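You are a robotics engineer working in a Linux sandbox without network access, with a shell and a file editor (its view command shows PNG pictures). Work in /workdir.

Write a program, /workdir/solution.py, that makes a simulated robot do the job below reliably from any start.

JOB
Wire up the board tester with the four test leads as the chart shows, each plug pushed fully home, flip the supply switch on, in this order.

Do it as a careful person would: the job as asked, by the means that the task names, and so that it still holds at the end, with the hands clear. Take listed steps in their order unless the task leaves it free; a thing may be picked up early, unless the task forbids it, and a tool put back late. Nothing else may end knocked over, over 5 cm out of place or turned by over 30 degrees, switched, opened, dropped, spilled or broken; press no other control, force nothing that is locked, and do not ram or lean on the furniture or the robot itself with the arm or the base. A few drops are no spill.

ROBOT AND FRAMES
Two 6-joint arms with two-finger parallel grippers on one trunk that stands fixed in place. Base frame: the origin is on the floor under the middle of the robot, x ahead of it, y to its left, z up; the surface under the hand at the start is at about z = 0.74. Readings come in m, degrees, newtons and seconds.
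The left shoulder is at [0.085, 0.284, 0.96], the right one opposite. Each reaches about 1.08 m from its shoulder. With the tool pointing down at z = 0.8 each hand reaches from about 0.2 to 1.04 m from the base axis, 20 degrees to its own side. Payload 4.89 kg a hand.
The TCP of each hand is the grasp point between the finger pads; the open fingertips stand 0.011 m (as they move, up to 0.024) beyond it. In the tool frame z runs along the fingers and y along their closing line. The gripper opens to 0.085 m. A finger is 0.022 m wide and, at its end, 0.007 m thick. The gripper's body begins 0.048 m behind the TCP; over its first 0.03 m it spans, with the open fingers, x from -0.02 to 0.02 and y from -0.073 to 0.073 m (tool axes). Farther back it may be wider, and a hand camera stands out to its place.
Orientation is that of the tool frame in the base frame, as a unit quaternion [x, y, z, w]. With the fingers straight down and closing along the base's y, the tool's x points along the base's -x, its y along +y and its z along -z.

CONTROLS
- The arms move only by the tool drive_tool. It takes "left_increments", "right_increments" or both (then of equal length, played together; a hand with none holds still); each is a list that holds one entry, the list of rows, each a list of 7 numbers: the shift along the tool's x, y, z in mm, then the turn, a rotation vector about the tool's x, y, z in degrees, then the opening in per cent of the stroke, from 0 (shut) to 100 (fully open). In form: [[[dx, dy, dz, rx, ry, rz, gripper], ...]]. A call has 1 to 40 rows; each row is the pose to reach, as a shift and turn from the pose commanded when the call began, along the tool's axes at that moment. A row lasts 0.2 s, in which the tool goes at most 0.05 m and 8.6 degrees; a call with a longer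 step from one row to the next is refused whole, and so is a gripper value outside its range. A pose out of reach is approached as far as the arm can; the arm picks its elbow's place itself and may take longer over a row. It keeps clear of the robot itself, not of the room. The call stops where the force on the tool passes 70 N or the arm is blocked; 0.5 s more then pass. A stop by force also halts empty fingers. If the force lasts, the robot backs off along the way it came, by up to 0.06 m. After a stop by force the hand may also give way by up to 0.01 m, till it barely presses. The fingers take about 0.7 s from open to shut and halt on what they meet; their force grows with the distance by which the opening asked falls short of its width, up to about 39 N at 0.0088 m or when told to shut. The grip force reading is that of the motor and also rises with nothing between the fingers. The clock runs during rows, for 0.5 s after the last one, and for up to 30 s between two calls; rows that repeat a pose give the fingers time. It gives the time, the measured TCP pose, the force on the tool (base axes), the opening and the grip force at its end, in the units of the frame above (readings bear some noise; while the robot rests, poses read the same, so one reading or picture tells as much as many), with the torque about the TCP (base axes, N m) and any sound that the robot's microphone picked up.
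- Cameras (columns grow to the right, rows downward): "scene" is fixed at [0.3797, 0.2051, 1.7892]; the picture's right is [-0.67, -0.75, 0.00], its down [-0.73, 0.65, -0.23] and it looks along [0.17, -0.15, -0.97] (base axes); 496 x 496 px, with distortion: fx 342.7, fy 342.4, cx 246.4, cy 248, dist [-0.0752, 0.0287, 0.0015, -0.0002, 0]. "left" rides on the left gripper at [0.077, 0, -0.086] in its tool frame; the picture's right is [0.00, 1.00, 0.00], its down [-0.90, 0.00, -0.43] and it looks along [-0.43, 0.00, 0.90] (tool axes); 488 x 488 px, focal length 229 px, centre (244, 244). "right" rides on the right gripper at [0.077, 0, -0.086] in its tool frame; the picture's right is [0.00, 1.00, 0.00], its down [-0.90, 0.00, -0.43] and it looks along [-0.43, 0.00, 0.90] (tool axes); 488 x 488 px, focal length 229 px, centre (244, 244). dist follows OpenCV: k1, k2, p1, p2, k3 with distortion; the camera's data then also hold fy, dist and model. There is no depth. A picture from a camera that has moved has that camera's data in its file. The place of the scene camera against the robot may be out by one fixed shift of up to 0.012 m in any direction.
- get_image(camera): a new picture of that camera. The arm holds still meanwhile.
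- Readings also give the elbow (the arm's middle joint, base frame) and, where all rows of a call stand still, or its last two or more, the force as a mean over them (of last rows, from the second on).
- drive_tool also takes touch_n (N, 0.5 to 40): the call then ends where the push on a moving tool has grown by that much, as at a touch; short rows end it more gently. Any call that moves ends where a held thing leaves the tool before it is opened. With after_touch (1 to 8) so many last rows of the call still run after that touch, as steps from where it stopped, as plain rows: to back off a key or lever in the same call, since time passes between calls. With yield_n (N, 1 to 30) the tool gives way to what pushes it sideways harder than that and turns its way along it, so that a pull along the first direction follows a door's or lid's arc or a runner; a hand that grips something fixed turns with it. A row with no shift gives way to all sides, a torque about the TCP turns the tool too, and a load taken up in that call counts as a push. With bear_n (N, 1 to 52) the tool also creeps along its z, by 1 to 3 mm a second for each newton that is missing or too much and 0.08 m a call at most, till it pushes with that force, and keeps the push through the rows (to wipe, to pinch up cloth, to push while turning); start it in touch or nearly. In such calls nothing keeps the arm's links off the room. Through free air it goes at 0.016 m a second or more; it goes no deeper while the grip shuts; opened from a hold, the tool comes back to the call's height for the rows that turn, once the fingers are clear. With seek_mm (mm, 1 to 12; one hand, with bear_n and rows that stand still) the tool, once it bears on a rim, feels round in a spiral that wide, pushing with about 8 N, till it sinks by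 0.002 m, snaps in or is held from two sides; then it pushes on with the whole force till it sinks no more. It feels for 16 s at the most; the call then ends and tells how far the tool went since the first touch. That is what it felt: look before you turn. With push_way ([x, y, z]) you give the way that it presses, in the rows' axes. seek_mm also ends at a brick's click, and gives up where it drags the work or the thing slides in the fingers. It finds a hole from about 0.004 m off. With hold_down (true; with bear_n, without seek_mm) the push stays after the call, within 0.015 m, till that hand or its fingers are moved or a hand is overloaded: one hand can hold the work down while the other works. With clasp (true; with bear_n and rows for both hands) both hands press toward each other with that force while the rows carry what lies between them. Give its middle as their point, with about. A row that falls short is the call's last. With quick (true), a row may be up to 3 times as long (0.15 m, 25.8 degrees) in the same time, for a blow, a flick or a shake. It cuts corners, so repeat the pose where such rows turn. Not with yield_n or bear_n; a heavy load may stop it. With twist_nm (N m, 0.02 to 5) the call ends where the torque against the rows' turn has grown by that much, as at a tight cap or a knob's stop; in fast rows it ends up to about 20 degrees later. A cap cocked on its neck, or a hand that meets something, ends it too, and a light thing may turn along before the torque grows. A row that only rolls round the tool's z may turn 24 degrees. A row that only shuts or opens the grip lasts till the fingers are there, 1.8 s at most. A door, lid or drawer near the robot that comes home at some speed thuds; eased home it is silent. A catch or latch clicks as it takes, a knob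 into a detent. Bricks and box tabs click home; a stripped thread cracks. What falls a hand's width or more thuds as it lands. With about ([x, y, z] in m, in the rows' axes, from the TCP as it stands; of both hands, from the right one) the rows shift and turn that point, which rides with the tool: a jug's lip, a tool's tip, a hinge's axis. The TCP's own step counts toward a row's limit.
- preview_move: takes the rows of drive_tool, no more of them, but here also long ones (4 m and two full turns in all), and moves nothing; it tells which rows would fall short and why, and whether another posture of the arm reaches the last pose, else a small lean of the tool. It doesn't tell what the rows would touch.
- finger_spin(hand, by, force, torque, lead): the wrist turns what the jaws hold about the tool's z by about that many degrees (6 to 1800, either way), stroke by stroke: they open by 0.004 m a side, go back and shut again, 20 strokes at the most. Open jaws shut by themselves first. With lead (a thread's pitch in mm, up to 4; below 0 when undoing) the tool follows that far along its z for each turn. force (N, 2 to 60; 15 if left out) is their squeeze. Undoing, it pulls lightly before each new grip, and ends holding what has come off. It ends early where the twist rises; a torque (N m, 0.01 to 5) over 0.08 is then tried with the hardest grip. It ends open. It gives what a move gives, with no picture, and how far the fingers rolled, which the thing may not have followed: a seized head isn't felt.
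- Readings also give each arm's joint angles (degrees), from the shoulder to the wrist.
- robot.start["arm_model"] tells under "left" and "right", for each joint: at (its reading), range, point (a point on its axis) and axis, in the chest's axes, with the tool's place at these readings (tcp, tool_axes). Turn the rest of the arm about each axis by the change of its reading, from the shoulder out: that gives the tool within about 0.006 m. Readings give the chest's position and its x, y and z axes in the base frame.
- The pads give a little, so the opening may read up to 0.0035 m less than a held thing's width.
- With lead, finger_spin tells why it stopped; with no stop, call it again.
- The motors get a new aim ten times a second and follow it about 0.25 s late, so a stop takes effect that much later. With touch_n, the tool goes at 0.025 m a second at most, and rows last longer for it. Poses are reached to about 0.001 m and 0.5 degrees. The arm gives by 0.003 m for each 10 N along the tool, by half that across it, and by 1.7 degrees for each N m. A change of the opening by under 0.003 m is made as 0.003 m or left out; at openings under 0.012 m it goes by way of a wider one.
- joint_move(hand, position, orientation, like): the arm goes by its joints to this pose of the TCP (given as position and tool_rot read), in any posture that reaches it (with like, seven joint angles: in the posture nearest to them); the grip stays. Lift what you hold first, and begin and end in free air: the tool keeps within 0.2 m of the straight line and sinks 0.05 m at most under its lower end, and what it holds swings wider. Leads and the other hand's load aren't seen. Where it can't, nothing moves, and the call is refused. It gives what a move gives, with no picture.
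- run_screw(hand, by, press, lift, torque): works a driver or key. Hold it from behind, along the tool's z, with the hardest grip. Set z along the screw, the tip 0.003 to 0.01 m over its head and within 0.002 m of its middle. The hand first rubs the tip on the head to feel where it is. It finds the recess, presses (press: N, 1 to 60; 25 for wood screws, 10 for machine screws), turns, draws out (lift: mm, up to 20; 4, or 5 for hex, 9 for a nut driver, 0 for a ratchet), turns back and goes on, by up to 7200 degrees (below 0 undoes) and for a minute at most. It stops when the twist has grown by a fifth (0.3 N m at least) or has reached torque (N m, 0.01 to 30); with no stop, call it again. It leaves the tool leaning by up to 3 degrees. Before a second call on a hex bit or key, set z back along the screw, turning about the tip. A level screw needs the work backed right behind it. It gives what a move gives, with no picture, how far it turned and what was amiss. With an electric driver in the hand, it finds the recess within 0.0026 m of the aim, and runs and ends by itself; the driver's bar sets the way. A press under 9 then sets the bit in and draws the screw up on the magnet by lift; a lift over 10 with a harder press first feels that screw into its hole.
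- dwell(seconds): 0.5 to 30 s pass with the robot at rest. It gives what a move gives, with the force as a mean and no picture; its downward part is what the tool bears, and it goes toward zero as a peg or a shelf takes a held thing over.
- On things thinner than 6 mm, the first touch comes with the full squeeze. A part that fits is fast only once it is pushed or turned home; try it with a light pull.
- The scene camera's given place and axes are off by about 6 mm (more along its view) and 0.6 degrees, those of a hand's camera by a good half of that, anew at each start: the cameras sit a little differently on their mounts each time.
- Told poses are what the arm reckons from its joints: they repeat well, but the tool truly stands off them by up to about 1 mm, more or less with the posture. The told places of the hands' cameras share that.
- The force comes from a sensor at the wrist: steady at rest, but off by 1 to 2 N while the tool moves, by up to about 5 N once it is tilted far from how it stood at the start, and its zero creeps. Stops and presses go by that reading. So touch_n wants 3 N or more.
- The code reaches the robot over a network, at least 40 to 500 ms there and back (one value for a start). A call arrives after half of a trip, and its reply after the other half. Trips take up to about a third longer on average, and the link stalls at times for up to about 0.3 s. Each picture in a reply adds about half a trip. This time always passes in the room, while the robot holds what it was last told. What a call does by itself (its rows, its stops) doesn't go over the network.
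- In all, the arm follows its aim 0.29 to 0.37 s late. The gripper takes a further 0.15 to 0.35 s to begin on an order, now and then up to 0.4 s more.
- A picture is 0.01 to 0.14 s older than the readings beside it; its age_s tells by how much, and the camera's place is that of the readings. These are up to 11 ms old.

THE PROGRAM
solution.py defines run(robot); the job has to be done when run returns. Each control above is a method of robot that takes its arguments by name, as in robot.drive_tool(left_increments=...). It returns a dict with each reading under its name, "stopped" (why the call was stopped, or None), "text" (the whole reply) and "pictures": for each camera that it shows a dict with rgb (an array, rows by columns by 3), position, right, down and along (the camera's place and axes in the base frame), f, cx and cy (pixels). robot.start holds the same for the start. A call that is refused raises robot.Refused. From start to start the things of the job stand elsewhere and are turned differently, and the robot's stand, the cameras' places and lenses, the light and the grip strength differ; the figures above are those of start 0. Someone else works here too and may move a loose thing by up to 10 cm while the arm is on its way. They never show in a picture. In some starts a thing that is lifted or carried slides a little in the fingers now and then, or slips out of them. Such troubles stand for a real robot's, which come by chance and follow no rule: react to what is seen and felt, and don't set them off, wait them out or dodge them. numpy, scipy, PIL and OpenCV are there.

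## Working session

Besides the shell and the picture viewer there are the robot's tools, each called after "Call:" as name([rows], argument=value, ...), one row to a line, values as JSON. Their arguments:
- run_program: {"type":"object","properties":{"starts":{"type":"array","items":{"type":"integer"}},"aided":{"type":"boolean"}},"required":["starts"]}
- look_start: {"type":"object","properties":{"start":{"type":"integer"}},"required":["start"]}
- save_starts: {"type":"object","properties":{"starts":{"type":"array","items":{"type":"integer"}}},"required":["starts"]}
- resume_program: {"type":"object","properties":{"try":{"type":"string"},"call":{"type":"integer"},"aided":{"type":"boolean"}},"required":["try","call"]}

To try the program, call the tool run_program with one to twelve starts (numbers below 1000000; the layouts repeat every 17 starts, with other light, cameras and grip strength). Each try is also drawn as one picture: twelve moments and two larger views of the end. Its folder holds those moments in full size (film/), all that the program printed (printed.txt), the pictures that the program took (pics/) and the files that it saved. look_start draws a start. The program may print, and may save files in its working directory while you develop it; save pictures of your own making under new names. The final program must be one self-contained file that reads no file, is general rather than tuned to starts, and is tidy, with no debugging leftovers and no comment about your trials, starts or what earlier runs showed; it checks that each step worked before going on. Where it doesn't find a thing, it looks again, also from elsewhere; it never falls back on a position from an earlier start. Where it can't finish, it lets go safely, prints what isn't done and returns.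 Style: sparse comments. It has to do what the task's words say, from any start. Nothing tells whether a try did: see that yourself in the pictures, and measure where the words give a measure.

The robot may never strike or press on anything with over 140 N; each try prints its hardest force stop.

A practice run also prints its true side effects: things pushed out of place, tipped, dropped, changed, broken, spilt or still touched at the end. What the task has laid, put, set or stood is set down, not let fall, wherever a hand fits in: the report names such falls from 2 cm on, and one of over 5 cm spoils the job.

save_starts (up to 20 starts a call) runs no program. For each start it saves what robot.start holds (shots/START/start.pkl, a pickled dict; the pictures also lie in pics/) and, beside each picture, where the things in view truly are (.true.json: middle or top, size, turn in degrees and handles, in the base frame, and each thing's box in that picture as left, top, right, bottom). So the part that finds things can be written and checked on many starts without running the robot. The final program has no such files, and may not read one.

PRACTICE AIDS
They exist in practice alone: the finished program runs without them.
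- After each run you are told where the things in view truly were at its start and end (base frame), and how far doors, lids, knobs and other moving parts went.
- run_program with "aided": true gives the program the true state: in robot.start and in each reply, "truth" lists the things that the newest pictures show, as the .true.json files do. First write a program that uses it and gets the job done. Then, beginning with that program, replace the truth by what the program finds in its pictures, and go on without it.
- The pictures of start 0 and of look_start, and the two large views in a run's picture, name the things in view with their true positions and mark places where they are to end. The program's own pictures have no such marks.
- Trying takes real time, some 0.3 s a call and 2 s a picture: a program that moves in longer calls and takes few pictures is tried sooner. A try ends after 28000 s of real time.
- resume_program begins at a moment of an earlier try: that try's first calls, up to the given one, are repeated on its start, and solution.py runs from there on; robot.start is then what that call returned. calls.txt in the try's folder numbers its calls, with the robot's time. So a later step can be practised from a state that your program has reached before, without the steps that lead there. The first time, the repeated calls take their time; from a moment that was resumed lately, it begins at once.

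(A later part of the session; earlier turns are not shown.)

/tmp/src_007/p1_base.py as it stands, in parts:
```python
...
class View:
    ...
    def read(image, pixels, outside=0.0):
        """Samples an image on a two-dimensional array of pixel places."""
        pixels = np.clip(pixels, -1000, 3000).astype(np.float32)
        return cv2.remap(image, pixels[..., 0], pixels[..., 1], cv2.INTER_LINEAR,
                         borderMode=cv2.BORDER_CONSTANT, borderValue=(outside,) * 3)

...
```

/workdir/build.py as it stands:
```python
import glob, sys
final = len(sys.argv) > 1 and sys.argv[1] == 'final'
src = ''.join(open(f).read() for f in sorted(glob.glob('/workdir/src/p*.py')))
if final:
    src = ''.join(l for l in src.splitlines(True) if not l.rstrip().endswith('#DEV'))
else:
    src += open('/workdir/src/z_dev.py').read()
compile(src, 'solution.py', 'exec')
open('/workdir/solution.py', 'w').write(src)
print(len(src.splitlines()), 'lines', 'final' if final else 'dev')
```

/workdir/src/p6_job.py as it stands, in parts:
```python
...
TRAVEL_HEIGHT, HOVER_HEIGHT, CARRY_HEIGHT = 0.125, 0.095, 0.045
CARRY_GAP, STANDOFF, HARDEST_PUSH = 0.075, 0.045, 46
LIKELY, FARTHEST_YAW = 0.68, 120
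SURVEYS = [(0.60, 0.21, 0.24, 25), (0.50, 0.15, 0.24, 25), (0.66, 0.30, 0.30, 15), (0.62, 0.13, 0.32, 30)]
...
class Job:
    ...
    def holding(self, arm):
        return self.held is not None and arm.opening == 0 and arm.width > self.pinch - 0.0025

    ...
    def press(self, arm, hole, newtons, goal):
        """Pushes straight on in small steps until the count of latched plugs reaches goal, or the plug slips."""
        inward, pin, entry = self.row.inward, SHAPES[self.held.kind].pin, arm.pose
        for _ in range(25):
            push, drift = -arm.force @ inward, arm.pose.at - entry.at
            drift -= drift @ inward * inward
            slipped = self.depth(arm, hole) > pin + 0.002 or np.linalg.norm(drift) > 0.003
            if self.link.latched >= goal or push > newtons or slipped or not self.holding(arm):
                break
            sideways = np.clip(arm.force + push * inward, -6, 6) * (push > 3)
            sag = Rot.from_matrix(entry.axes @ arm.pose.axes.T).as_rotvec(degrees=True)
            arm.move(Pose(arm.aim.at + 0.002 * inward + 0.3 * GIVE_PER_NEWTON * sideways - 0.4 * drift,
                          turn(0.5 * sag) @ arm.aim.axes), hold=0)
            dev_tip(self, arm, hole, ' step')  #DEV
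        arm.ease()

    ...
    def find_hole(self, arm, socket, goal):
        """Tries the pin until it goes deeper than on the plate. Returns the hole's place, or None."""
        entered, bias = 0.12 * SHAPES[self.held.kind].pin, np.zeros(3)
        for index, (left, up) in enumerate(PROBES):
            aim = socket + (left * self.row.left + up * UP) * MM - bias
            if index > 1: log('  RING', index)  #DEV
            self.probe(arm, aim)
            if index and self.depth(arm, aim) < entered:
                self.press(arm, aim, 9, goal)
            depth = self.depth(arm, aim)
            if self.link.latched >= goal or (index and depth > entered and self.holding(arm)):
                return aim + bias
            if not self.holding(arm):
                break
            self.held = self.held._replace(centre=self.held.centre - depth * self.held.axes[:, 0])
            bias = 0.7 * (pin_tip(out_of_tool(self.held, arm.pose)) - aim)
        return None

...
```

```bash
cd /workdir && cat src/p4_arms.py src/p5_grips.py src/z_dev.py; cat t_ins.py; ls runs | tail -30
```

```text
# ---------------------------------------------------------------- arms

OPEN = 0.085
CAMERA_AT = np.array([0.077, 0.0, -0.086])
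GIVE_PER_NEWTON = 0.33 * MM
WRIST_BEHIND_TCP, WRIST_REACH = 0.242, 0.875


class Trouble(Exception):
    """The job cannot go on."""


class Pose(namedtuple("Pose", "at axes")):
    def moved(self, shift):
        return Pose(self.at + shift, self.axes)


def tool_axes(yaw, lean=0.0):
    """Fingers down and closing across yaw; lean tips them forward, away from the camera."""
    return heading(yaw, lean) @ TOOL_DOWN


def camera_pose(place, yaw, lean):
    axes = tool_axes(yaw, lean)
    return Pose(place - axes @ CAMERA_AT, axes)


def nearest_on(poses, at):
    """The pose on a path that lies nearest to a point."""
    options = []
    for start, end in zip(poses, poses[1:]):
        span = end.at - start.at
        options.append(Pose(start.at + span * np.clip((at - start.at) @ span / (span @ span + 1e-12), 0, 1), end.axes))
    return min(options, key=lambda pose: np.linalg.norm(pose.at - at))


class Link:
    """The robot, its newest readings and the sounds heard so far."""

    def __init__(self, robot):
        self.robot, self.reading, self.heard = robot, dict(robot.start), Counter()

    @property
    def latched(self):
        """How many plugs have snapped home and not popped out again."""
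        return self.heard["snap"] - self.heard["pop"]

    def call(self, control, **arguments):
        reply = getattr(self.robot, control)(**arguments)
        self.reading.update(reply)
        for line in re.findall(r"^heard.*", reply["text"], re.MULTILINE):
            self.heard.update(re.findall(r"[a-z]+", line))
            log('   ', line)  #DEV
        return reply

    def play(self, plans, **options):
        rows = {arm.hand + "_increments": [[arm.row(pose) for pose in poses]] for arm, poses in plans.items()}
        stopped = self.call("drive_tool", **rows, **options)["stopped"]
        for arm, poses in plans.items():
            if not stopped:
                arm.aim = poses[-1]
            elif "on the row's line" in stopped:
                arm.aim = nearest_on([arm.aim] + poses, arm.pose.at)
            else:
                arm.aim = arm.pose
        if stopped and 'touch_n' not in options and 'bear_n' not in options: log('    STOP', stopped[:200])  #DEV
        return stopped

    def drive(self, plans, **options):
        """Plays lists of poses on one or both arms. Returns why it stopped early, if it did."""
        count = max(map(len, plans.values()))
        for first in range(0, count, 40):
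            stopped = self.play({arm: [poses[min(i, len(poses) - 1)] for i in range(first, min(first + 40, count))]
                                 for arm, poses in plans.items()}, **options)
            if stopped:
                return stopped
        if any(arm.short() for arm in plans):
            self.play({arm: [arm.aim] * 3 for arm in plans})
            for arm in plans:
                if arm.short():
                    log('    off aim', arm.hand, ((arm.pose.at - arm.aim.at) / MM).round(1), arm.force)  #DEV
                    arm.aim = arm.pose
        return None


class Arm:
    """One arm. Rows count from the commanded pose, so that is tracked as aim."""

    def __init__(self, link, hand):
        self.link, self.hand = link, hand
        self.aim, self.opening, self.mount = self.pose, OPEN, np.zeros(6)
        chest = np.array(link.reading["chest axes"]).T
        self.base = link.reading["chest position"] + chest @ link.reading["arm_model"][hand]["point"][0]
        self.rest = Pose(np.array([0.45, np.sign(self.base[1]) * 0.42, ROUGH_TABLE_Z + 0.3]), TOOL_DOWN)

    def read(self, name):
        return np.array(self.link.reading[f"{self.hand}_{name}"], float)

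    @property
    def pose(self):
        return Pose(self.read("position"), Rot.from_quat(self.read("tool_rot")).as_matrix())

    @property
    def force(self):
        return self.read("ft_force")

    @property
    def width(self):
        return float(self.read("grip_width"))

    def short(self):
        """Whether the tool stands off its aim though nothing pushes it."""
        spin = Rot.from_matrix(self.aim.axes.T @ self.pose.axes).magnitude()
        return np.linalg.norm(self.force) < 4 and (np.linalg.norm(self.pose.at - self.aim.at) > 0.002 or spin > 0.03)

    def stretch(self, pose):
        """How far the wrist would stand beyond its easy reach."""
        wrist = pose.at - WRIST_BEHIND_TCP * pose.axes[:, 2]
        return np.linalg.norm((wrist - self.base)[:2]) - WRIST_REACH

    def least_lean(self, at, yaw):
        return next((lean for lean in range(0, 24, 4) if self.stretch(Pose(at, tool_axes(yaw, lean))) < 0), 24)

    def row(self, pose):
        shift = self.aim.axes.T @ (pose.at - self.aim.at) / MM
        spin = Rot.from_matrix(self.aim.axes.T @ pose.axes).as_rotvec(degrees=True)
        return [*map(float, shift), *map(float, spin), float(100 * self.opening / OPEN)]

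    def plan(self, path, step=0.04, hold=1):
        poses, last = [], self.aim
        for pose in path:
            shift = pose.at - last.at
            spin = Rot.from_matrix(last.axes.T @ pose.axes).as_rotvec(degrees=True)
            count = int(max(np.linalg.norm(shift) / step, np.linalg.norm(spin) / 7.5)) + 1
            poses += [Pose(last.at + shift * share, last.axes @ turn(spin * share))
                      for share in np.arange(1, count + 1) / count] + [pose] * hold
            last = pose
        return poses

    def move(self, *path, step=0.04, hold=1, **options):
        return self.link.drive({self: self.plan(path, step, hold)}, **options)

    def feel(self, shift, newtons, step=0.001):
        """Creeps along shift until the push has grown by so much. True if it has."""
        return bool(self.move(self.aim.moved(shift), step=step, hold=0, touch_n=newtons))

    def grip(self, opening):
        self.opening = opening
        self.link.drive({self: [self.aim]})

    def ease(self):
        """Takes off whatever push the tool exerts."""
        if np.linalg.norm(self.force) > 3:
            self.move(self.pose, step=0.005)

    def look(self):
        picture = self.link.call("get_image", camera=self.hand)["pictures"][self.hand]
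        view = View(picture, self.hand, *self.pose, self.width, self.mount)
        dev_view(self, view)  #DEV
        return view


# ---------------------------------------------------------------- grips

DEVICE_HEIGHT = 0.074
FINGER_HALF_WIDTH, FINGER_THICKNESS = 0.011, 0.007
OVER_CORD = 0.0048
Grip = namedtuple("Grip", "cost pose opening height widths")


def seated_plug(row, socket, kind, out=0.0):
    """A plug in line with a socket, so far out from fully home."""
    return Plug(kind, socket - (SHAPES[kind].length / 2 + out) * row.inward, heading(row.yaw), 1.0)


def pin_tip(plug):
    shape = SHAPES[plug.kind]
    return plug.centre + (shape.length / 2 + shape.pin) * plug.axes[:, 0]


def into_tool(plug, pose):
    return plug._replace(centre=pose.axes.T @ (plug.centre - pose.at), axes=pose.axes.T @ plug.axes)


def out_of_tool(held, pose):
    return held._replace(centre=pose.at + pose.axes @ held.centre, axes=pose.axes @ held.axes)


def tool_for(held, plug):
    """The tool's pose that brings a held plug to this place."""
    axes = plug.axes @ held.axes.T
    return Pose(plug.centre - axes @ held.centre, axes)


def squared(held):
    """The pads turn a plug until its sides lie flat on them."""
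    ahead, across = unit(held.axes[:, 0] * [1, 0, 1]), np.array([0.0, 1.0, 0.0])
    return held._replace(axes=np.column_stack([ahead, across, np.cross(ahead, across)]))


def table_patch(sight, row, image, point, yaw):
    """A picture's values on the table round a point, a cell a millimetre, columns along yaw."""
    flat = heading(yaw)
    grid = plane_grid(np.append(point[:2], row.table + 0.002), flat[:, 0], flat[:, 1], 121, 81, MM)
    return (sight.view.read(image, sight.view.project(grid)) > 0.5).astype(np.uint8)


def finger_zone(offset, width, opening):
    """The cells of a table patch that the fingers land on and sweep."""
    along, beside = np.meshgrid(np.arange(-60, 61) * MM, np.abs(np.arange(-40, 41)) * MM)
    return ((np.abs(along - offset) < FINGER_HALF_WIDTH + 0.001) & (beside > width / 2)
            & (beside < opening / 2 + FINGER_THICKNESS + 0.001))


def clearance(row, seated, pose, opening):
    """How far the gripper keeps from the devices' faces and from the plugs in them."""
    share = np.linspace(0, 1, 9)[:, None, None, None]
    points = np.vstack([(part[:, None] * share + part[None] * (1 - share)).reshape(-1, 3)
                        for part in gripper_parts(opening)]) @ pose.axes.T + pose.at
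    least = row.gap(points[points[:, 2] < row.table + DEVICE_HEIGHT]).min(initial=np.inf)
    for plug in seated:
        shape = SHAPES[plug.kind]
        x, y, z = ((points - plug.centre) @ plug.axes).T
        apart = np.maximum(np.abs(y) - shape.width / 2, -x - shape.length / 2 - SLEEVE_LENGTH - 0.01)
        least = min(least, apart[z < shape.height / 2].min(initial=np.inf))
    return least


def grip_pose(point, yaw, lean, opening, lowest):
    """The tool's pose with the middle of the pads over a point and their low corner at this height."""
    axes = tool_axes(yaw, lean)
    tips = np.append(point[:2], lowest + FINGER_HALF_WIDTH * np.sin(np.radians(lean)))
    return Pose(tips - finger_reach(opening) * axes[:, 2], axes)


def roomy_pose(row, seated, point, yaw, least_lean, opening):
    """The most upright grip on the table that clears the devices, with its extra lean, or None."""
    for lean in range(least_lean, 25, 4):
        pose = grip_pose(point, yaw, lean, opening, row.table)
        if clearance(row, seated, pose, opening) > 0.003:
            return pose, lean - least_lean
    return None, 0


def is_covered(sight, plug):
    """Whether another lead lies on a plug."""
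    over = sight.others[SHAPES[plug.kind].colour] * outline(sight.view, plug, ("body",), -1.0)
    return (over > 0.5).sum() * (sight.view.pixel_size(plug.centre) / MM) ** 2 > 25


def plan_grip(sight, row, seated, plug, least_lean, by_sleeve):
    """Picks where along a plug the fingers find room, staying above a cord beside it. None if nowhere."""
    shape, yaw = SHAPES[plug.kind], angles(plug.axes)[0]
    others = sight.stuff * sight.open * (1 - outline(sight.view, plug, ("body", "pin", "sleeve"), 1.5))
    anything = cv2.morphologyEx(table_patch(sight, row, others, plug.centre, yaw), cv2.MORPH_OPEN, disc(3))
    thick = cv2.morphologyEx(anything, cv2.MORPH_OPEN, disc(9))
    if by_sleeve:
        offsets, widths = [-shape.length / 2 - FINGER_HALF_WIDTH - 0.0015], (0.004, shape.width - 0.0025)
    else:
        offsets = np.arange(shape.length / 2 - FINGER_HALF_WIDTH - 0.005, 0.001 - shape.length / 2, -0.002)
        widths = shape.width - 0.0016, shape.width + 0.0011
    grips = []
    for offset in offsets:
        for play in (0.005, 0.003):
            opening = shape.width + 2 * play
            zone = finger_zone(offset, shape.width, opening)
            pose, lean = roomy_pose(row, seated, plug.centre + offset * plug.axes[:, 0], yaw, least_lean, opening)
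            if pose is not None and thick[zone].sum() < 8:
                cord = anything[zone].sum()
                cost = (2.4 * ((offset + 0.004) / shape.length) ** 2 + 0.1 * (play < 0.004) + 0.02 * lean
                        + (0.8 + cord / 300 if cord > 8 else cord / 40))
                grips.append(Grip(cost, pose, opening, OVER_CORD * (cord > 8 and not by_sleeve), widths))
    return min(grips, key=lambda grip: grip.cost, default=None)


def trace_cord(sight, row, plug):
    """Follows a plug's cord over the table. Yields points and the cord's direction away from the plug."""
    shape, view = SHAPES[plug.kind], sight.view
    own = sight.maps[shape.colour] * sight.usable
    trail = own + 0.5 * sight.others[shape.colour]
    point = plug.centre - (shape.length / 2 + SLEEVE_LENGTH) * plug.axes[:, 0]
    point[2], yaw = row.table + 0.003, angles(plug.axes)[0] + 180
    for _ in range(32):
        bends = np.arange(-24, 25, 3)
        ways = np.array([heading(yaw + bend)[:, 0] for bend in bends])
        ahead = point + ways[:, None] * np.arange(4, 13, 2)[None, :, None] * MM
        scores = cv2.blur(view.read(trail, view.project(ahead)), (1, 5)).mean(axis=1) - (bends / 100) ** 2
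        best = int(np.argmax(scores))
        if scores[best] < 0.25:
            return
        point, yaw = point + 0.004 * ways[best], yaw + bends[best]
        if view.read(own, view.project(point)[None, None]).item() > 0.5:
            yield point, yaw


def plan_tug(arm, sight, row, seated, plug):
    """Picks the first free stretch of a plug's cord. Returns the grip and the way to pull, or None."""
    options, opening = [], 0.014
    for index, (point, away) in enumerate(trace_cord(sight, row, plug)):
        yaw = row.yaw + wrap(2 * (away - row.yaw)) / 2
        pose, _ = roomy_pose(row, seated, point, yaw, arm.least_lean(point, yaw), opening)
        if pose is not None and index > 1:
            crowd = table_patch(sight, row, sight.stuff * sight.open, point, yaw)[finger_zone(0, 0.009, opening)].sum()
            grip = Grip(0.05 * index + crowd / 20, pose, opening, 0.0, (0.001, 0.009))
            options.append((grip, unit(0.7 * heading(away)[:, 0] - row.inward)))
    return min(options, key=lambda option: option[0].cost, default=None)


def held_edges(view, held):
    """Edge strength on a held plug's top, across and along it, a cell a quarter millimetre."""
    shape, plug = SHAPES[held.kind], out_of_tool(held, Pose(view.tcp, view.tool))
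    grid = plane_grid(plug.centre + 0.4 * shape.height * plug.axes[:, 2], plug.axes[:, 1], plug.axes[:, 0],
                      129, 321, MM / 4)
    patch = cv2.GaussianBlur(view.read(view.logs, view.project(grid)), (0, 0), 1.5)
    return [np.sqrt(np.linalg.norm(np.gradient(patch, axis=axis), axis=2)) for axis in (1, 0)]


def best_shift(image, pattern):
    """Slides a pattern along an image. Returns the offset from the middle in cells, and the match."""
    match = cv2.matchTemplate(image, pattern, cv2.TM_CCOEFF_NORMED).ravel()
    best = 1 + int(np.argmax(match[1:-1]))
    return best + peak_offset(*match[best - 1:best + 2]) - (len(match) - 1) / 2, float(match[best])


def off_centre(view, held):
    """How far to the plug's left its line of symmetry lies."""
    shape = SHAPES[held.kind]
    half, rear = round(2 * shape.width / MM) + 6, round(2 * shape.length / MM) + 24
    edges = held_edges(view, held)[0][160 - rear:160 + rear]
    shift, match = best_shift(edges[:, 64 - half - 24:65 + half + 24], edges[:, 64 - half:65 + half][:, ::-1].copy())
    log('  off centre', round(shift / 8, 2), round(match, 2))  #DEV
    return shift * MM / 8 * (match > 0.5)


def has_slid(before, after, held):
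    """Whether two pictures show a held plug at different places in the fingers."""
    shape = SHAPES[held.kind]
    half, rear = round(2 * shape.width / MM) - 6, round(2 * shape.length / MM) + 24
    old, new = (held_edges(view, held)[1][:, 64 - half:65 + half] for view in (before, after))
    shift, match = best_shift(new[120 - rear:201 + rear], old[160 - rear:161 + rear])
    log('  slid', round(shift / 4, 2), round(match, 2))  #DEV
    return abs(shift) > 6 or match < 0.25


# dev helpers
import pickle
np.set_printoptions(linewidth=200, suppress=True)
DEV = {'job': None, 'n': 0, 'views': [], 'log': [], 'truth': {}}


def log(*a):
    t = DEV['job'].link.reading['time_s'] if DEV['job'] else 0
    DEV['log'].append('%6.1f ' % t + ' '.join(map(str, a)))
    with open('log.txt', 'a') as f:
        f.write(DEV['log'][-1] + '\n')


def dev_start(job):
    DEV['job'] = job


def dev_view(arm, view):
    DEV['n'] += 1
    view.n = DEV['n']
    job = DEV['job']
    d = dict(rgb=view.rgb.astype(np.uint8), position=view.told_position, right=view.told_axes[:, 0], down=view.told_axes[:, 1], along=view.told_axes[:, 2],
             f=view.focal[0], fy=view.focal[1], cx=view.centre[0] + 0.5, cy=view.centre[1] + 0.5, dist=view.dist)
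    rec = dict(picture=d, hand=view.hand, tcp=view.tcp, tool=view.tool, opening=view.opening, mount=arm.mount, sockets=job.sockets,
               table=job.row.table if job.row else None, filled=set(job.filled), held=tuple(job.held) if job.held else None,
               truth=job.link.reading.get('truth'), t=job.link.reading['time_s'])
    pickle.dump(rec, open('view%03d.pkl' % view.n, 'wb'))


def dev_sockets(job):
    log('sockets', ' '.join(str((p * 1000).round(1).tolist()) for p in job.sockets.values()))


def dev_look(arm):
    log('  view', arm.look().n)


def dev_grip(job, sight, plug, grip, tried):
    g = 'NOGRIP' if grip is None else 'cost %.2f in tool %s lean %d open %d %s' % (
        grip.cost, (into_tool(plug, grip.pose).centre * 1000).round(1), round(angles(grip.pose.axes @ TOOL_DOWN)[1]), round(grip.opening * 1000), 'HIGH' if grip.height else '')
    log('  view', sight.view.n, 'plug', (plug.centre * 1000).round(1), round(angles(plug.axes)[0]), 'q', round(plug.quality, 2), g, 'COVERED' * bool(is_covered(sight, plug)), 'tried', tried)


def dev_tip(job, arm, socket, tag, more=''):
    plug = out_of_tool(job.held, arm.pose)
    d = (pin_tip(plug) - socket) @ heading(job.row.yaw) / MM
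    log('  %-8s' % tag, d.round(1), np.round(angles(heading(job.row.yaw).T @ plug.axes), 1), arm.force, arm.width, more)


def dev_end(job):
    log('end', dict(job.link.heard))
    print('time', job.link.reading['time_s'], 'views', DEV['n'], {k: n for k in ('RING', 'SNAG', 'FAILED', 'UNSURE', 'AGAIN', 'tug', 'HIGH', 'COVERED', 'NOGRIP', 'not there', 'STOP', 'off aim', 'pop') for n in [sum(k in l for l in DEV['log'])] if n})
import sys,re,glob
from collections import defaultdict
T=defaultdict(list)
for d in sorted(sum([glob.glob(f'runs/{a}*') for a in sys.argv[1:]],[])):
    for l in open(d+'/log.txt'):
        m=re.match(r'\s*[\d.]+ plug .* (left|right) (\w+)',l)
        if m: k=m.group(2); f=ld=0; sk=''; hi=''
        A=[[float(x) for x in a.split()] for a in re.findall(r'\[([-\d. ]+)\]',l)]
        if 'HIGH' in l: hi='H'
        if ' shut ' in l: g=l.split()[3]; w=l.split()[2]
        if ' probe ' in l: pd=A[0][0]
        if ' seek ' in l: sk='S'
        if 'snap' in l and 'heard:' in l: F,D=f,ld
        if ' step ' in l: f=-A[2][0]; ld=A[0][0]
        if ' HOME ' in l: T[k].append(f"{d.split('start')[1]}:{sk}{hi} p{pd} F{F:.0f}/g{float(g):.0f} d{D} h{A[0][0]}")
for k,v in T.items(): print(k,' | '.join(v))
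005_start3
005_start6
006_start0
006_start13
006_start3
006_start7
007_start1
007_start11
007_start12
007_start13
007_start15
007_start2
007_start6
007_start8
008_start1
008_start4
009_start1
009_start5
010_start17
010_start18
010_start20
010_start21
010_start22
010_start24
010_start25
010_start26
010_start27
010_start30
010_start31
010_start33
```

```bash
cd /workdir && ls runs/010_start17 | grep -v view; cat runs/010_start17/printed.txt | head -40; python3 t_ins.py 010; sed -n 1,90p runs/010_start17/log.txt
```

```text
calls.txt
film
film.png
log.txt
pics
printed.txt
solution.py
time 507.7 views 48 {}
All leads are in and the supply is on.
black 17: p10.9 F10/g32 d13.6 h14.9 | 17: p9.6 F13/g32 d13.1 h16.1 | 18: p10.7 F11/g38 d13.1 h15.4 | 18: p6.3 F14/g38 d13.7 h16.1 | 20: p5.7 F20/g43 d11.7 h15.2 | 20: p10.5 F9/g43 d13.0 h14.6 | 21: p5.6 F12/g41 d13.9 h15.4 | 21: p10.7 F9/g41 d13.3 h16.0 | 22: p10.3 F11/g35 d13.4 h15.8 | 22: p10.8 F9/g36 d13.4 h15.2 | 24: p10.1 F11/g38 d14.3 h15.9 | 24: p6.3 F15/g38 d13.9 h15.9 | 25: p4.8 F21/g40 d12.0 h15.7 | 25: p11.1 F11/g40 d14.5 h16.2 | 26: p6.9 F13/g33 d13.6 h15.3 | 26: p5.4 F17/g33 d11.8 h15.1 | 27: p3.0 F10/g42 d12.7 h15.4 | 27: p10.2 F10/g42 d14.0 h15.8 | 30: p11.1 F9/g40 d13.3 h15.4 | 30: p7.4 F19/g40 d12.2 h15.4 | 31: p6.4 F14/g30 d14.2 h15.8 | 31: p5.9 F17/g31 d13.8 h15.6 | 33: p5.1 F21/g38 d11.8 h15.3 | 33: p6.1 F17/g38 d11.9 h14.5
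red 17: p5.4 F19/g32 d14.1 h15.8 | 17: p6.0 F14/g31 d14.2 h16.2 | 18: p10.1 F9/g38 d14.4 h16.1 | 18: p10.7 F9/g38 d13.2 h15.0 | 20: p5.2 F22/g42 d11.9 h15.1 | 20: p5.5 F17/g43 d13.8 h15.5 | 21: p6.3 F18/g41 d12.2 h15.1 | 21: p5.6 F18/g41 d13.3 h15.8 | 22: p5.6 F20/g35 d11.9 h15.7 | 22: p10.8 F12/g35 d12.0 h14.9 | 24: p5.5 F15/g38 d14.1 h15.9 | 24: p4.9 F22/g38 d11.9 h15.4 | 25: p6.7 F17/g40 d12.0 h14.8 | 25: p10.0 F12/g40 d13.5 h15.8 | 26: p10.3 F8/g33 d14.1 h15.6 | 26: p6.7 F13/g33 d11.6 h14.2 | 27: p5.4 F17/g42 d13.5 h15.7 | 27: p5.3 F22/g42 d12.0 h16.0 | 30: p5.8 F18/g40 d13.9 h16.1 | 30: p10.2 F10/g40 d13.8 h15.8 | 31: p10.7 F12/g31 d12.0 h15.0 | 31: p7.6 F11/g31 d14.2 h16.0 | 33: p7.0 F12/g38 d14.4 h16.0 | 33: p10.6 F8/g38 d14.1 h15.7
usb_c 17: p1.1 F13/g32 d4.4 h6.4 | 18:H p0.6 F13/g38 d4.7 h6.1 | 20: p2.2 F9/g43 d4.0 h6.1 | 21: p1.8 F10/g41 d3.0 h6.5 | 22: p0.6 F18/g35 d4.9 h6.4 | 24: p-0.8 F14/g38 d3.1 h6.3 | 25: p2.2 F10/g40 d4.6 h6.2 | 26: p1.6 F12/g33 d3.4 h6.1 | 27: p0.3 F16/g42 d4.6 h6.4 | 30: p2.0 F9/g40 d4.7 h6.5 | 31: p1.4 F12/g31 d4.9 h6.8 | 33: p1.0 F13/g38 d2.5 h6.2
usb_a 17: p2.5 F12/g32 d6.8 h8.9 | 18:H p2.6 F24/g37 d8.4 h9.7 | 20: p2.7 F12/g43 d4.5 h8.4 | 21: p2.6 F11/g41 d4.9 h7.7 | 22: p3.6 F12/g35 d7.0 h9.2 | 24: p3.3 F10/g38 d6.9 h9.0 | 25: p2.2 F14/g40 d5.3 h8.7 | 26: p2.0 F20/g33 d5.1 h8.9 | 27: p3.0 F11/g42 d7.2 h8.8 | 30: p2.5 F12/g39 d6.6 h8.8 | 31: p2.5 F11/g32 d6.6 h8.8 | 33: p2.4 F12/g38 d6.7 h8.9
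yellow 17: p0.4 F18/g32 d7.5 h9.5 | 17: p2.6 F19/g31 d7.6 h9.3 | 18: p3.4 F13/g37 d6.9 h8.9 | 18: p2.2 F18/g37 d7.8 h9.4 | 20: p4.4 F9/g43 d7.5 h8.9 | 20: p2.8 F16/g42 d5.5 h8.6 | 21: p3.4 F12/g41 d7.3 h9.1 | 21: p2.7 F20/g40 d5.8 h9.0 | 22: p4.7 F9/g35 d7.4 h9.4 | 22: p5.0 F9/g35 d6.6 h8.6 | 24: p0.0 F12/g38 d6.7 h8.2 | 24: p1.8 F22/g38 d5.5 h9.2 | 25: p2.1 F18/g40 d7.6 h9.5 | 25: p2.3 F19/g40 d5.0 h9.2 | 26: p2.4 F21/g33 d5.1 h9.0 | 26: p2.2 F20/g32 d5.8 h9.6 | 27: p3.0 F15/g42 d5.6 h9.3 | 27: p4.0 F11/g42 d5.7 h8.5 | 30: p2.4 F22/g40 d5.7 h9.6 | 30: p2.8 F14/g40 d7.8 h9.2 | 31: p3.3 F13/g30 d7.3 h9.4 | 31: p3.5 F12/g31 d6.5 h9.3 | 33: p4.0 F14/g38 d5.4 h8.2 | 33: p2.3 F21/g38 d5.3 h8.7
  22.8 measure 51 0.13 [-0.1 -2.9  2.2  0.1  0.1  0.1] [ 0.5  1.3  1.2  0.5  0.1 -0. ] 0.01
  22.8 measure 50 0.13 [-0.2 -2.9  2.1  0.1  0.1  0.1] [ 0.4  1.4  1.1  0.5  0.1 -0. ] -0.0
  22.8 sockets [716.0, 279.1, 774.0] [715.9, 231.2, 774.0] [715.7, 114.5, 774.1] [715.8, 66.6, 774.0] [715.8, -8.3, 774.0] [715.8, -137.4, 774.0] [715.9, -213.6, 773.9] [715.9, -346.1, 774.1]
  38.3 plug supply - left black [0.612 0.358 0.745] -25 q 0.98
  41.3   view 13 plug [611.7 357.9 745.5] -26 q 1.0 cost 0.00 in tool [-5.  -0.  18.4] lean 0 open 21   tried 0
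  48.9   down True 0.6 xy [0.2 0. ]
  51.8   shut 0.0108 32.0 [-0.3 -0.1  0. ]
  61.3   slid -0.28 0.81
  61.3   off centre -0.16 0.78
  61.3   socket seen [ 0.   0.4 -0.8] 0.88 table 740.6
  68.1   probe    [-0.1 -0.3 -0.5] [-0.3  0.1 -0.1] [-0.8  0.1 -0.2] 0.0108 
  74.9   probe    [10.9  0.  -0.2] [-0.2  0.1 -0.1] [-0.4  0.6  0. ] 0.0108 
  76.2    step    [10.8  0.2 -0. ] [-0.2 -0.2 -0.1] [-5.1  1.2  1.4] 0.0108 
  77.4    step    [11.6  0.  -0.2] [-0.2 -0.4 -0.1] [-10.    1.2   2.1] 0.0108 
  78.7    step    [13.6  0.3  0.3] [-0.2 -0.1 -0.2] [-10.1   0.3   1.7] 0.0108 
  79.9     heard: snap
  79.9    step    [14.8  0.2  0.3] [-0.2 -0.1 -0.2] [-9.8 -0.1  2.1] 0.0108 
  81.3   HOME     [14.9  0.2  0.3] [-0.2 -0.1 -0.2] [-0.6  0.1  0. ] 0.0108 
  82.9 plug tester + left red [0.678 0.089 0.746] 37 q 0.98
  87.6   view 16 plug [677.3  87.6 745.5] 37 q 0.99 cost 0.13 in tool [-9.3  0.  20.4] lean 4 open 21   tried 0
  95.4   down True -0.0 xy [-0.2 -0. ]
  98.2   shut 0.0108 32.3 [-0.3  0.   0.2]
 108.5   slid 0.05 0.75
 108.5   off centre -0.15 0.94
 108.5   socket seen [ 0.   0.1 -0.7] 0.94 table 740.6
 115.7   probe    [-0.8  0.  -0.8] [ 0.2 -0.4 -0.1] [-0.7 -0.1  0.2] 0.0108 
 121.2   probe    [ 5.4  0.  -1.5] [0.1 0.1 0.1] [ 0.8  0.1 -1.4] 0.0108 
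 122.5    step    [ 5.3  0.  -0.9] [ 0.2 -0.3  0.2] [-3.9  1.2 -0.8] 0.0108 
 123.8    step    [ 5.5  0.  -0.9] [ 0.  -0.4  0.1] [-8.1 -0.7 -0.4] 0.0108 
 125.0    step    [ 8.2 -0.1 -0.8] [ 0.2 -0.3  0.1] [-6.6  1.3 -0.8] 0.0108 
 126.3    step    [ 9.6 -0.1 -0.8] [ 0.1 -0.1 -0.1] [-11.1   0.4   1.7] 0.0108 
 127.5    step    [10.1 -0.2 -0.8] [0.  0.1 0. ] [-12.8   0.7   1.8] 0.0108 
 128.7    step    [11.1  0.  -1. ] [ 0.  -0.1  0.1] [-17.5   0.7   2. ] 0.0108 
 130.0    step    [11.6  0.2 -0.7] [ 0.1 -0.2  0.2] [-21.2   1.5   3.3] 0.0108 
 131.2    step    [14.1 -0.1 -0.8] [ 0.  -0.2  0.1] [-18.7   0.7   2.2] 0.0108 
 132.5     heard: snap
 132.5    step    [15.9  0.3 -0.7] [ 0.1 -0.2  0.2] [-19.7   1.7   2.2] 0.0108 
 134.1   HOME     [15.8  0.2 -0.6] [ 0.  -0.1  0.2] [-0.7  0.4  0.7] 0.0108 
 135.7 plug supply + left red [0.617 0.168 0.745] 36 q 1.0
 143.3   view 20 plug [617.  168.8 745.5] 21 q 1.0 cost 0.00 in tool [-5. -0. 19.] lean 0 open 21   tried 0
 151.0   down True -0.1 xy [-0.8 -0.1]
 153.9   shut 0.0108 31.4 [0.1 0.2 0.9]
 162.9   slid 0.19 0.87
 162.9   off centre -0.28 0.9
 162.9   socket seen [ 0.   0.2 -0.8] 0.94 table 740.5
 169.8   probe    [-0.7 -0.5  0.1] [-0.1 -0.1 -0.2] [-1.   0.3 -0.3] 0.0108 
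 175.5   probe    [ 6.  -0.2 -0.4] [-0.1 -0.  -0.2] [ 1.3  0.  -0.1] 0.0108 
 176.7    step    [ 6.1  0.2 -0.4] [-0.1 -0.2 -0.2] [-6.9  0.1  2. ] 0.0108 
 178.0    step    [ 7.6  0.1 -0.5] [-0.1 -0.1  0.1] [-5.7  0.1  1.5] 0.0108 
 179.4    step    [ 9.3 -0.  -0.6] [-0.2 -0.1 -0. ] [-5.8 -0.6  0.6] 0.0108 
 180.7    step    [10.   0.2 -0.6] [-0.1 -0.3 -0.3] [-9.   0.5  0. ] 0.0108 
 181.9    step    [10.9  0.  -0.4] [-0.2 -0.3 -0.5] [-13.1  -0.1   2.6] 0.0108 
 183.2    step    [12.1  0.1 -0.6] [-0.2 -0.2 -0.3] [-17.1  -0.1   1.6] 0.0108 
 184.4    step    [14.2  0.2 -0.6] [ 0.2 -0.1 -0.1] [-14.4   0.3   0.9] 0.0108 
 185.6     heard: snap
 185.6    step    [16.2  0.2 -0.5] [ 0.2 -0.2 -0.2] [-15.8  -0.4   0.3] 0.0108 
 187.2   HOME     [16.2  0.2 -0.5] [ 0.1 -0.1 -0.2] [-0.7  0.1 -0.2] 0.0108 
 188.8 plug tester - left black [0.569 0.265 0.745] -7 q 0.98
 193.3   view 23 plug [568.9 264.9 745.5] -7 q 0.97 cost 0.00 in tool [-5.   0.  18.9] lean 0 open 21   tried 0
 200.9   down True -0.1 xy [0.  0.1]
 204.0   shut 0.0108 31.7 [-0.4 -0.2  0.1]
 218.4   slid 0.16 0.81
 218.4   off centre -0.1 0.82
 218.4   socket seen [-0.  -0.  -0.5] 0.89 table 740.4
 225.6   probe    [-0.3 -0.3 -0.6] [-0.2 -0.3 -0. ] [-1.  -0.3 -0.1] 0.0108 
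 232.2   probe    [ 9.6 -0.  -0.8] [-0.2 -0.3 -0. ] [-0.3  0.1 -0.9] 0.0108 
 233.4    step    [ 9.6  0.1 -0.3] [-0.3 -0.5 -0. ] [-6.4  0.3 -0.3] 0.0108 
 234.7    step    [10.6  0.1 -0.6] [ 0.1 -0.3 -0.1] [-9.2  0.9  1.3] 0.0108 
 235.9    step    [11.5 -0.  -0.5] [-0.3 -0.5  0.2] [-12.5   0.1   0.1] 0.0108 
 237.2    step    [13.1 -0.  -0.5] [-0.3 -0.6  0.2] [-13.2   1.3  -0.4] 0.0108 
 238.5     heard: snap
 238.5    step    [16.1  0.2 -0.3] [ 0.1 -0.3 -0.3] [-13.4  -0.3   1.1] 0.0108 
 239.9   HOME     [16.1  0.1 -0.3] [ 0.  -0.3 -0.3] [-1.2  0.2 -0.5] 0.0108 
 247.6 plug tester data right usb_c [0.625 0.    0.744] -44 q 0.96
 252.2   view 26 plug [624.8   1.1 744. ] -44 q 0.98 cost 0.00 in tool [-4.5  0.  20.2] lean 0 open 23   tried 0
 260.1   down True -0.2 xy [0.  0.5]
 263.0   shut 0.0132 31.7 [-0.3  0.6  0.3]
 270.5   slid -0.07 0.45
 270.5   off centre 0.25 0.83
 270.5   socket seen [0.  0.  0.2] 0.92 table 740.2
 277.6   probe    [ 0.2  0.2 -0.5] [-0.3 -0.2  0.2] [-0.9  1.2 -0.1] 0.0128 
 282.4   probe    [ 1.1  0.6 -0.4] [-0.2 -0.4  0.2] [-0.7  0.7  0. ] 0.0128 
 283.6    step    [ 1.1  0.4 -0.1] [-0.2 -0.6  0.2] [-4.5  0.9  1. ] 0.0128 
 284.9    step    [ 1.8  0.3 -0.2] [-0.2 -0.4 -0. ] [-9.1 -0.1  1. ] 0.0128 
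 286.1    step    [ 2.3  0.4 -0.1] [-0.1 -0.6  0.2] [-12.9  -0.4   2.3] 0.0128 
 287.4    step    [ 4.4  0.3 -0.4] [-0.2 -0.6  0.1] [-12.7  -1.2   2.1] 0.0128 
 288.6     heard: snap
 288.6    step    [ 6.3  0.2 -0.3] [-0.1 -0.6  0.2] [-13.    0.    3.3] 0.0128 
 290.1   HOME     [ 6.4  0.1 -0.3] [-0.1 -0.5  0.2] [-1.7  0.6  2.6] 0.0128 
 293.2 plug reader data right usb_a [ 0.604 -0.078  0.745] -25 q 1.0
```

```bash
cd /workdir && python3 - <<'E'
import re
p='src/p6_job.py'
s=open(p).read()
s=s.replace("CARRY_GAP, STANDOFF, HARDEST_PUSH = 0.075, 0.045, 46\n","CARRY_GAP, STANDOFF = 0.075, 0.045\nSEATING_PUSH, HARDEST_PUSH = 21, 46\n")
s=s.replace('''        """Pushes straight on in small steps until the count of latched plugs reaches goal, or the plug slips."""''',
'''        """Pushes straight on in small steps, up to newtons; once goal plugs have latched, just enough to seat it."""''')
s=s.replace('''            if self.link.latched >= goal or push > newtons or slipped or not self.holding(arm):
''','''            if push > (SEATING_PUSH if self.link.latched >= goal else newtons) or slipped or not self.holding(arm):
''')
s=s.replace('''            self.held = self.held._replace(centre=self.held.centre - depth * self.held.axes[:, 0])
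''','''            slide = min(depth, 0.0002) if index else depth
            self.held = self.held._replace(centre=self.held.centre - slide * self.held.axes[:, 0])
''')
open(p,'w').write(s)
E
python3 build.py; for d in runs/007* runs/010*; do echo -n "$d: "; grep -h '^time' $d/printed.txt; done
```

```text
1520 lines dev
runs/007_start1: time 628.2 views 66 seeks 3 {'UNSURE': 2, 'again': 5, 'tug': 1, 'HIGH': 1, 'not there': 4, 'off aim': 6}
runs/007_start11: time 405.9 views 52 seeks 1 {'again': 1, 'tug': 2, 'HIGH': 3, 'COVERED': 4, 'not there': 2, 'off aim': 1}
runs/007_start12: time 505.8 views 50 seeks 2 {'tug': 1, 'HIGH': 2, 'COVERED': 2, 'not there': 1, 'off aim': 6}
runs/007_start13: time 418.8 views 62 seeks 1 {'again': 1, 'tug': 1, 'COVERED': 2, 'not there': 1, 'off aim': 1}
runs/007_start15: time 487.8 views 50 seeks 2 {'tug': 1, 'HIGH': 2, 'NOGRIP': 2, 'not there': 1, 'off aim': 3}
runs/007_start2: time 396.6 views 59 seeks 1 {'again': 1, 'off aim': 1}
runs/007_start6: time 413.5 views 47 seeks 1 {'off aim': 4}
runs/007_start8: time 470.3 views 52 seeks 1 {'FAILED': 1, 'HIGH': 2, 'not there': 1, 'off aim': 3}
runs/010_start17: time 507.7 views 48 {}
runs/010_start18: time 458.6 views 49 {'HIGH': 2, 'not there': 2, 'off aim': 5}
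runs/010_start20: time 411.3 views 47 {'off aim': 4}
runs/010_start21: time 432.6 views 47 {'off aim': 2}
runs/010_start22: time 468.0 views 47 {'RING': 4, 'off aim': 6}
runs/010_start24: time 481.3 views 49 {'FAILED': 1, 'off aim': 6}
runs/010_start25: time 427.7 views 48 {'not there': 1, 'off aim': 3}
runs/010_start26: time 442.1 views 46 {'off aim': 2}
runs/010_start27: time 433.9 views 47 {'off aim': 1}
runs/010_start30: time 487.6 views 50 {'tug': 1, 'COVERED': 2, 'not there': 1, 'off aim': 9}
runs/010_start31: time 460.1 views 48 {'not there': 1, 'off aim': 5}
runs/010_start33: time 450.8 views 46 {'off aim': 2}
```

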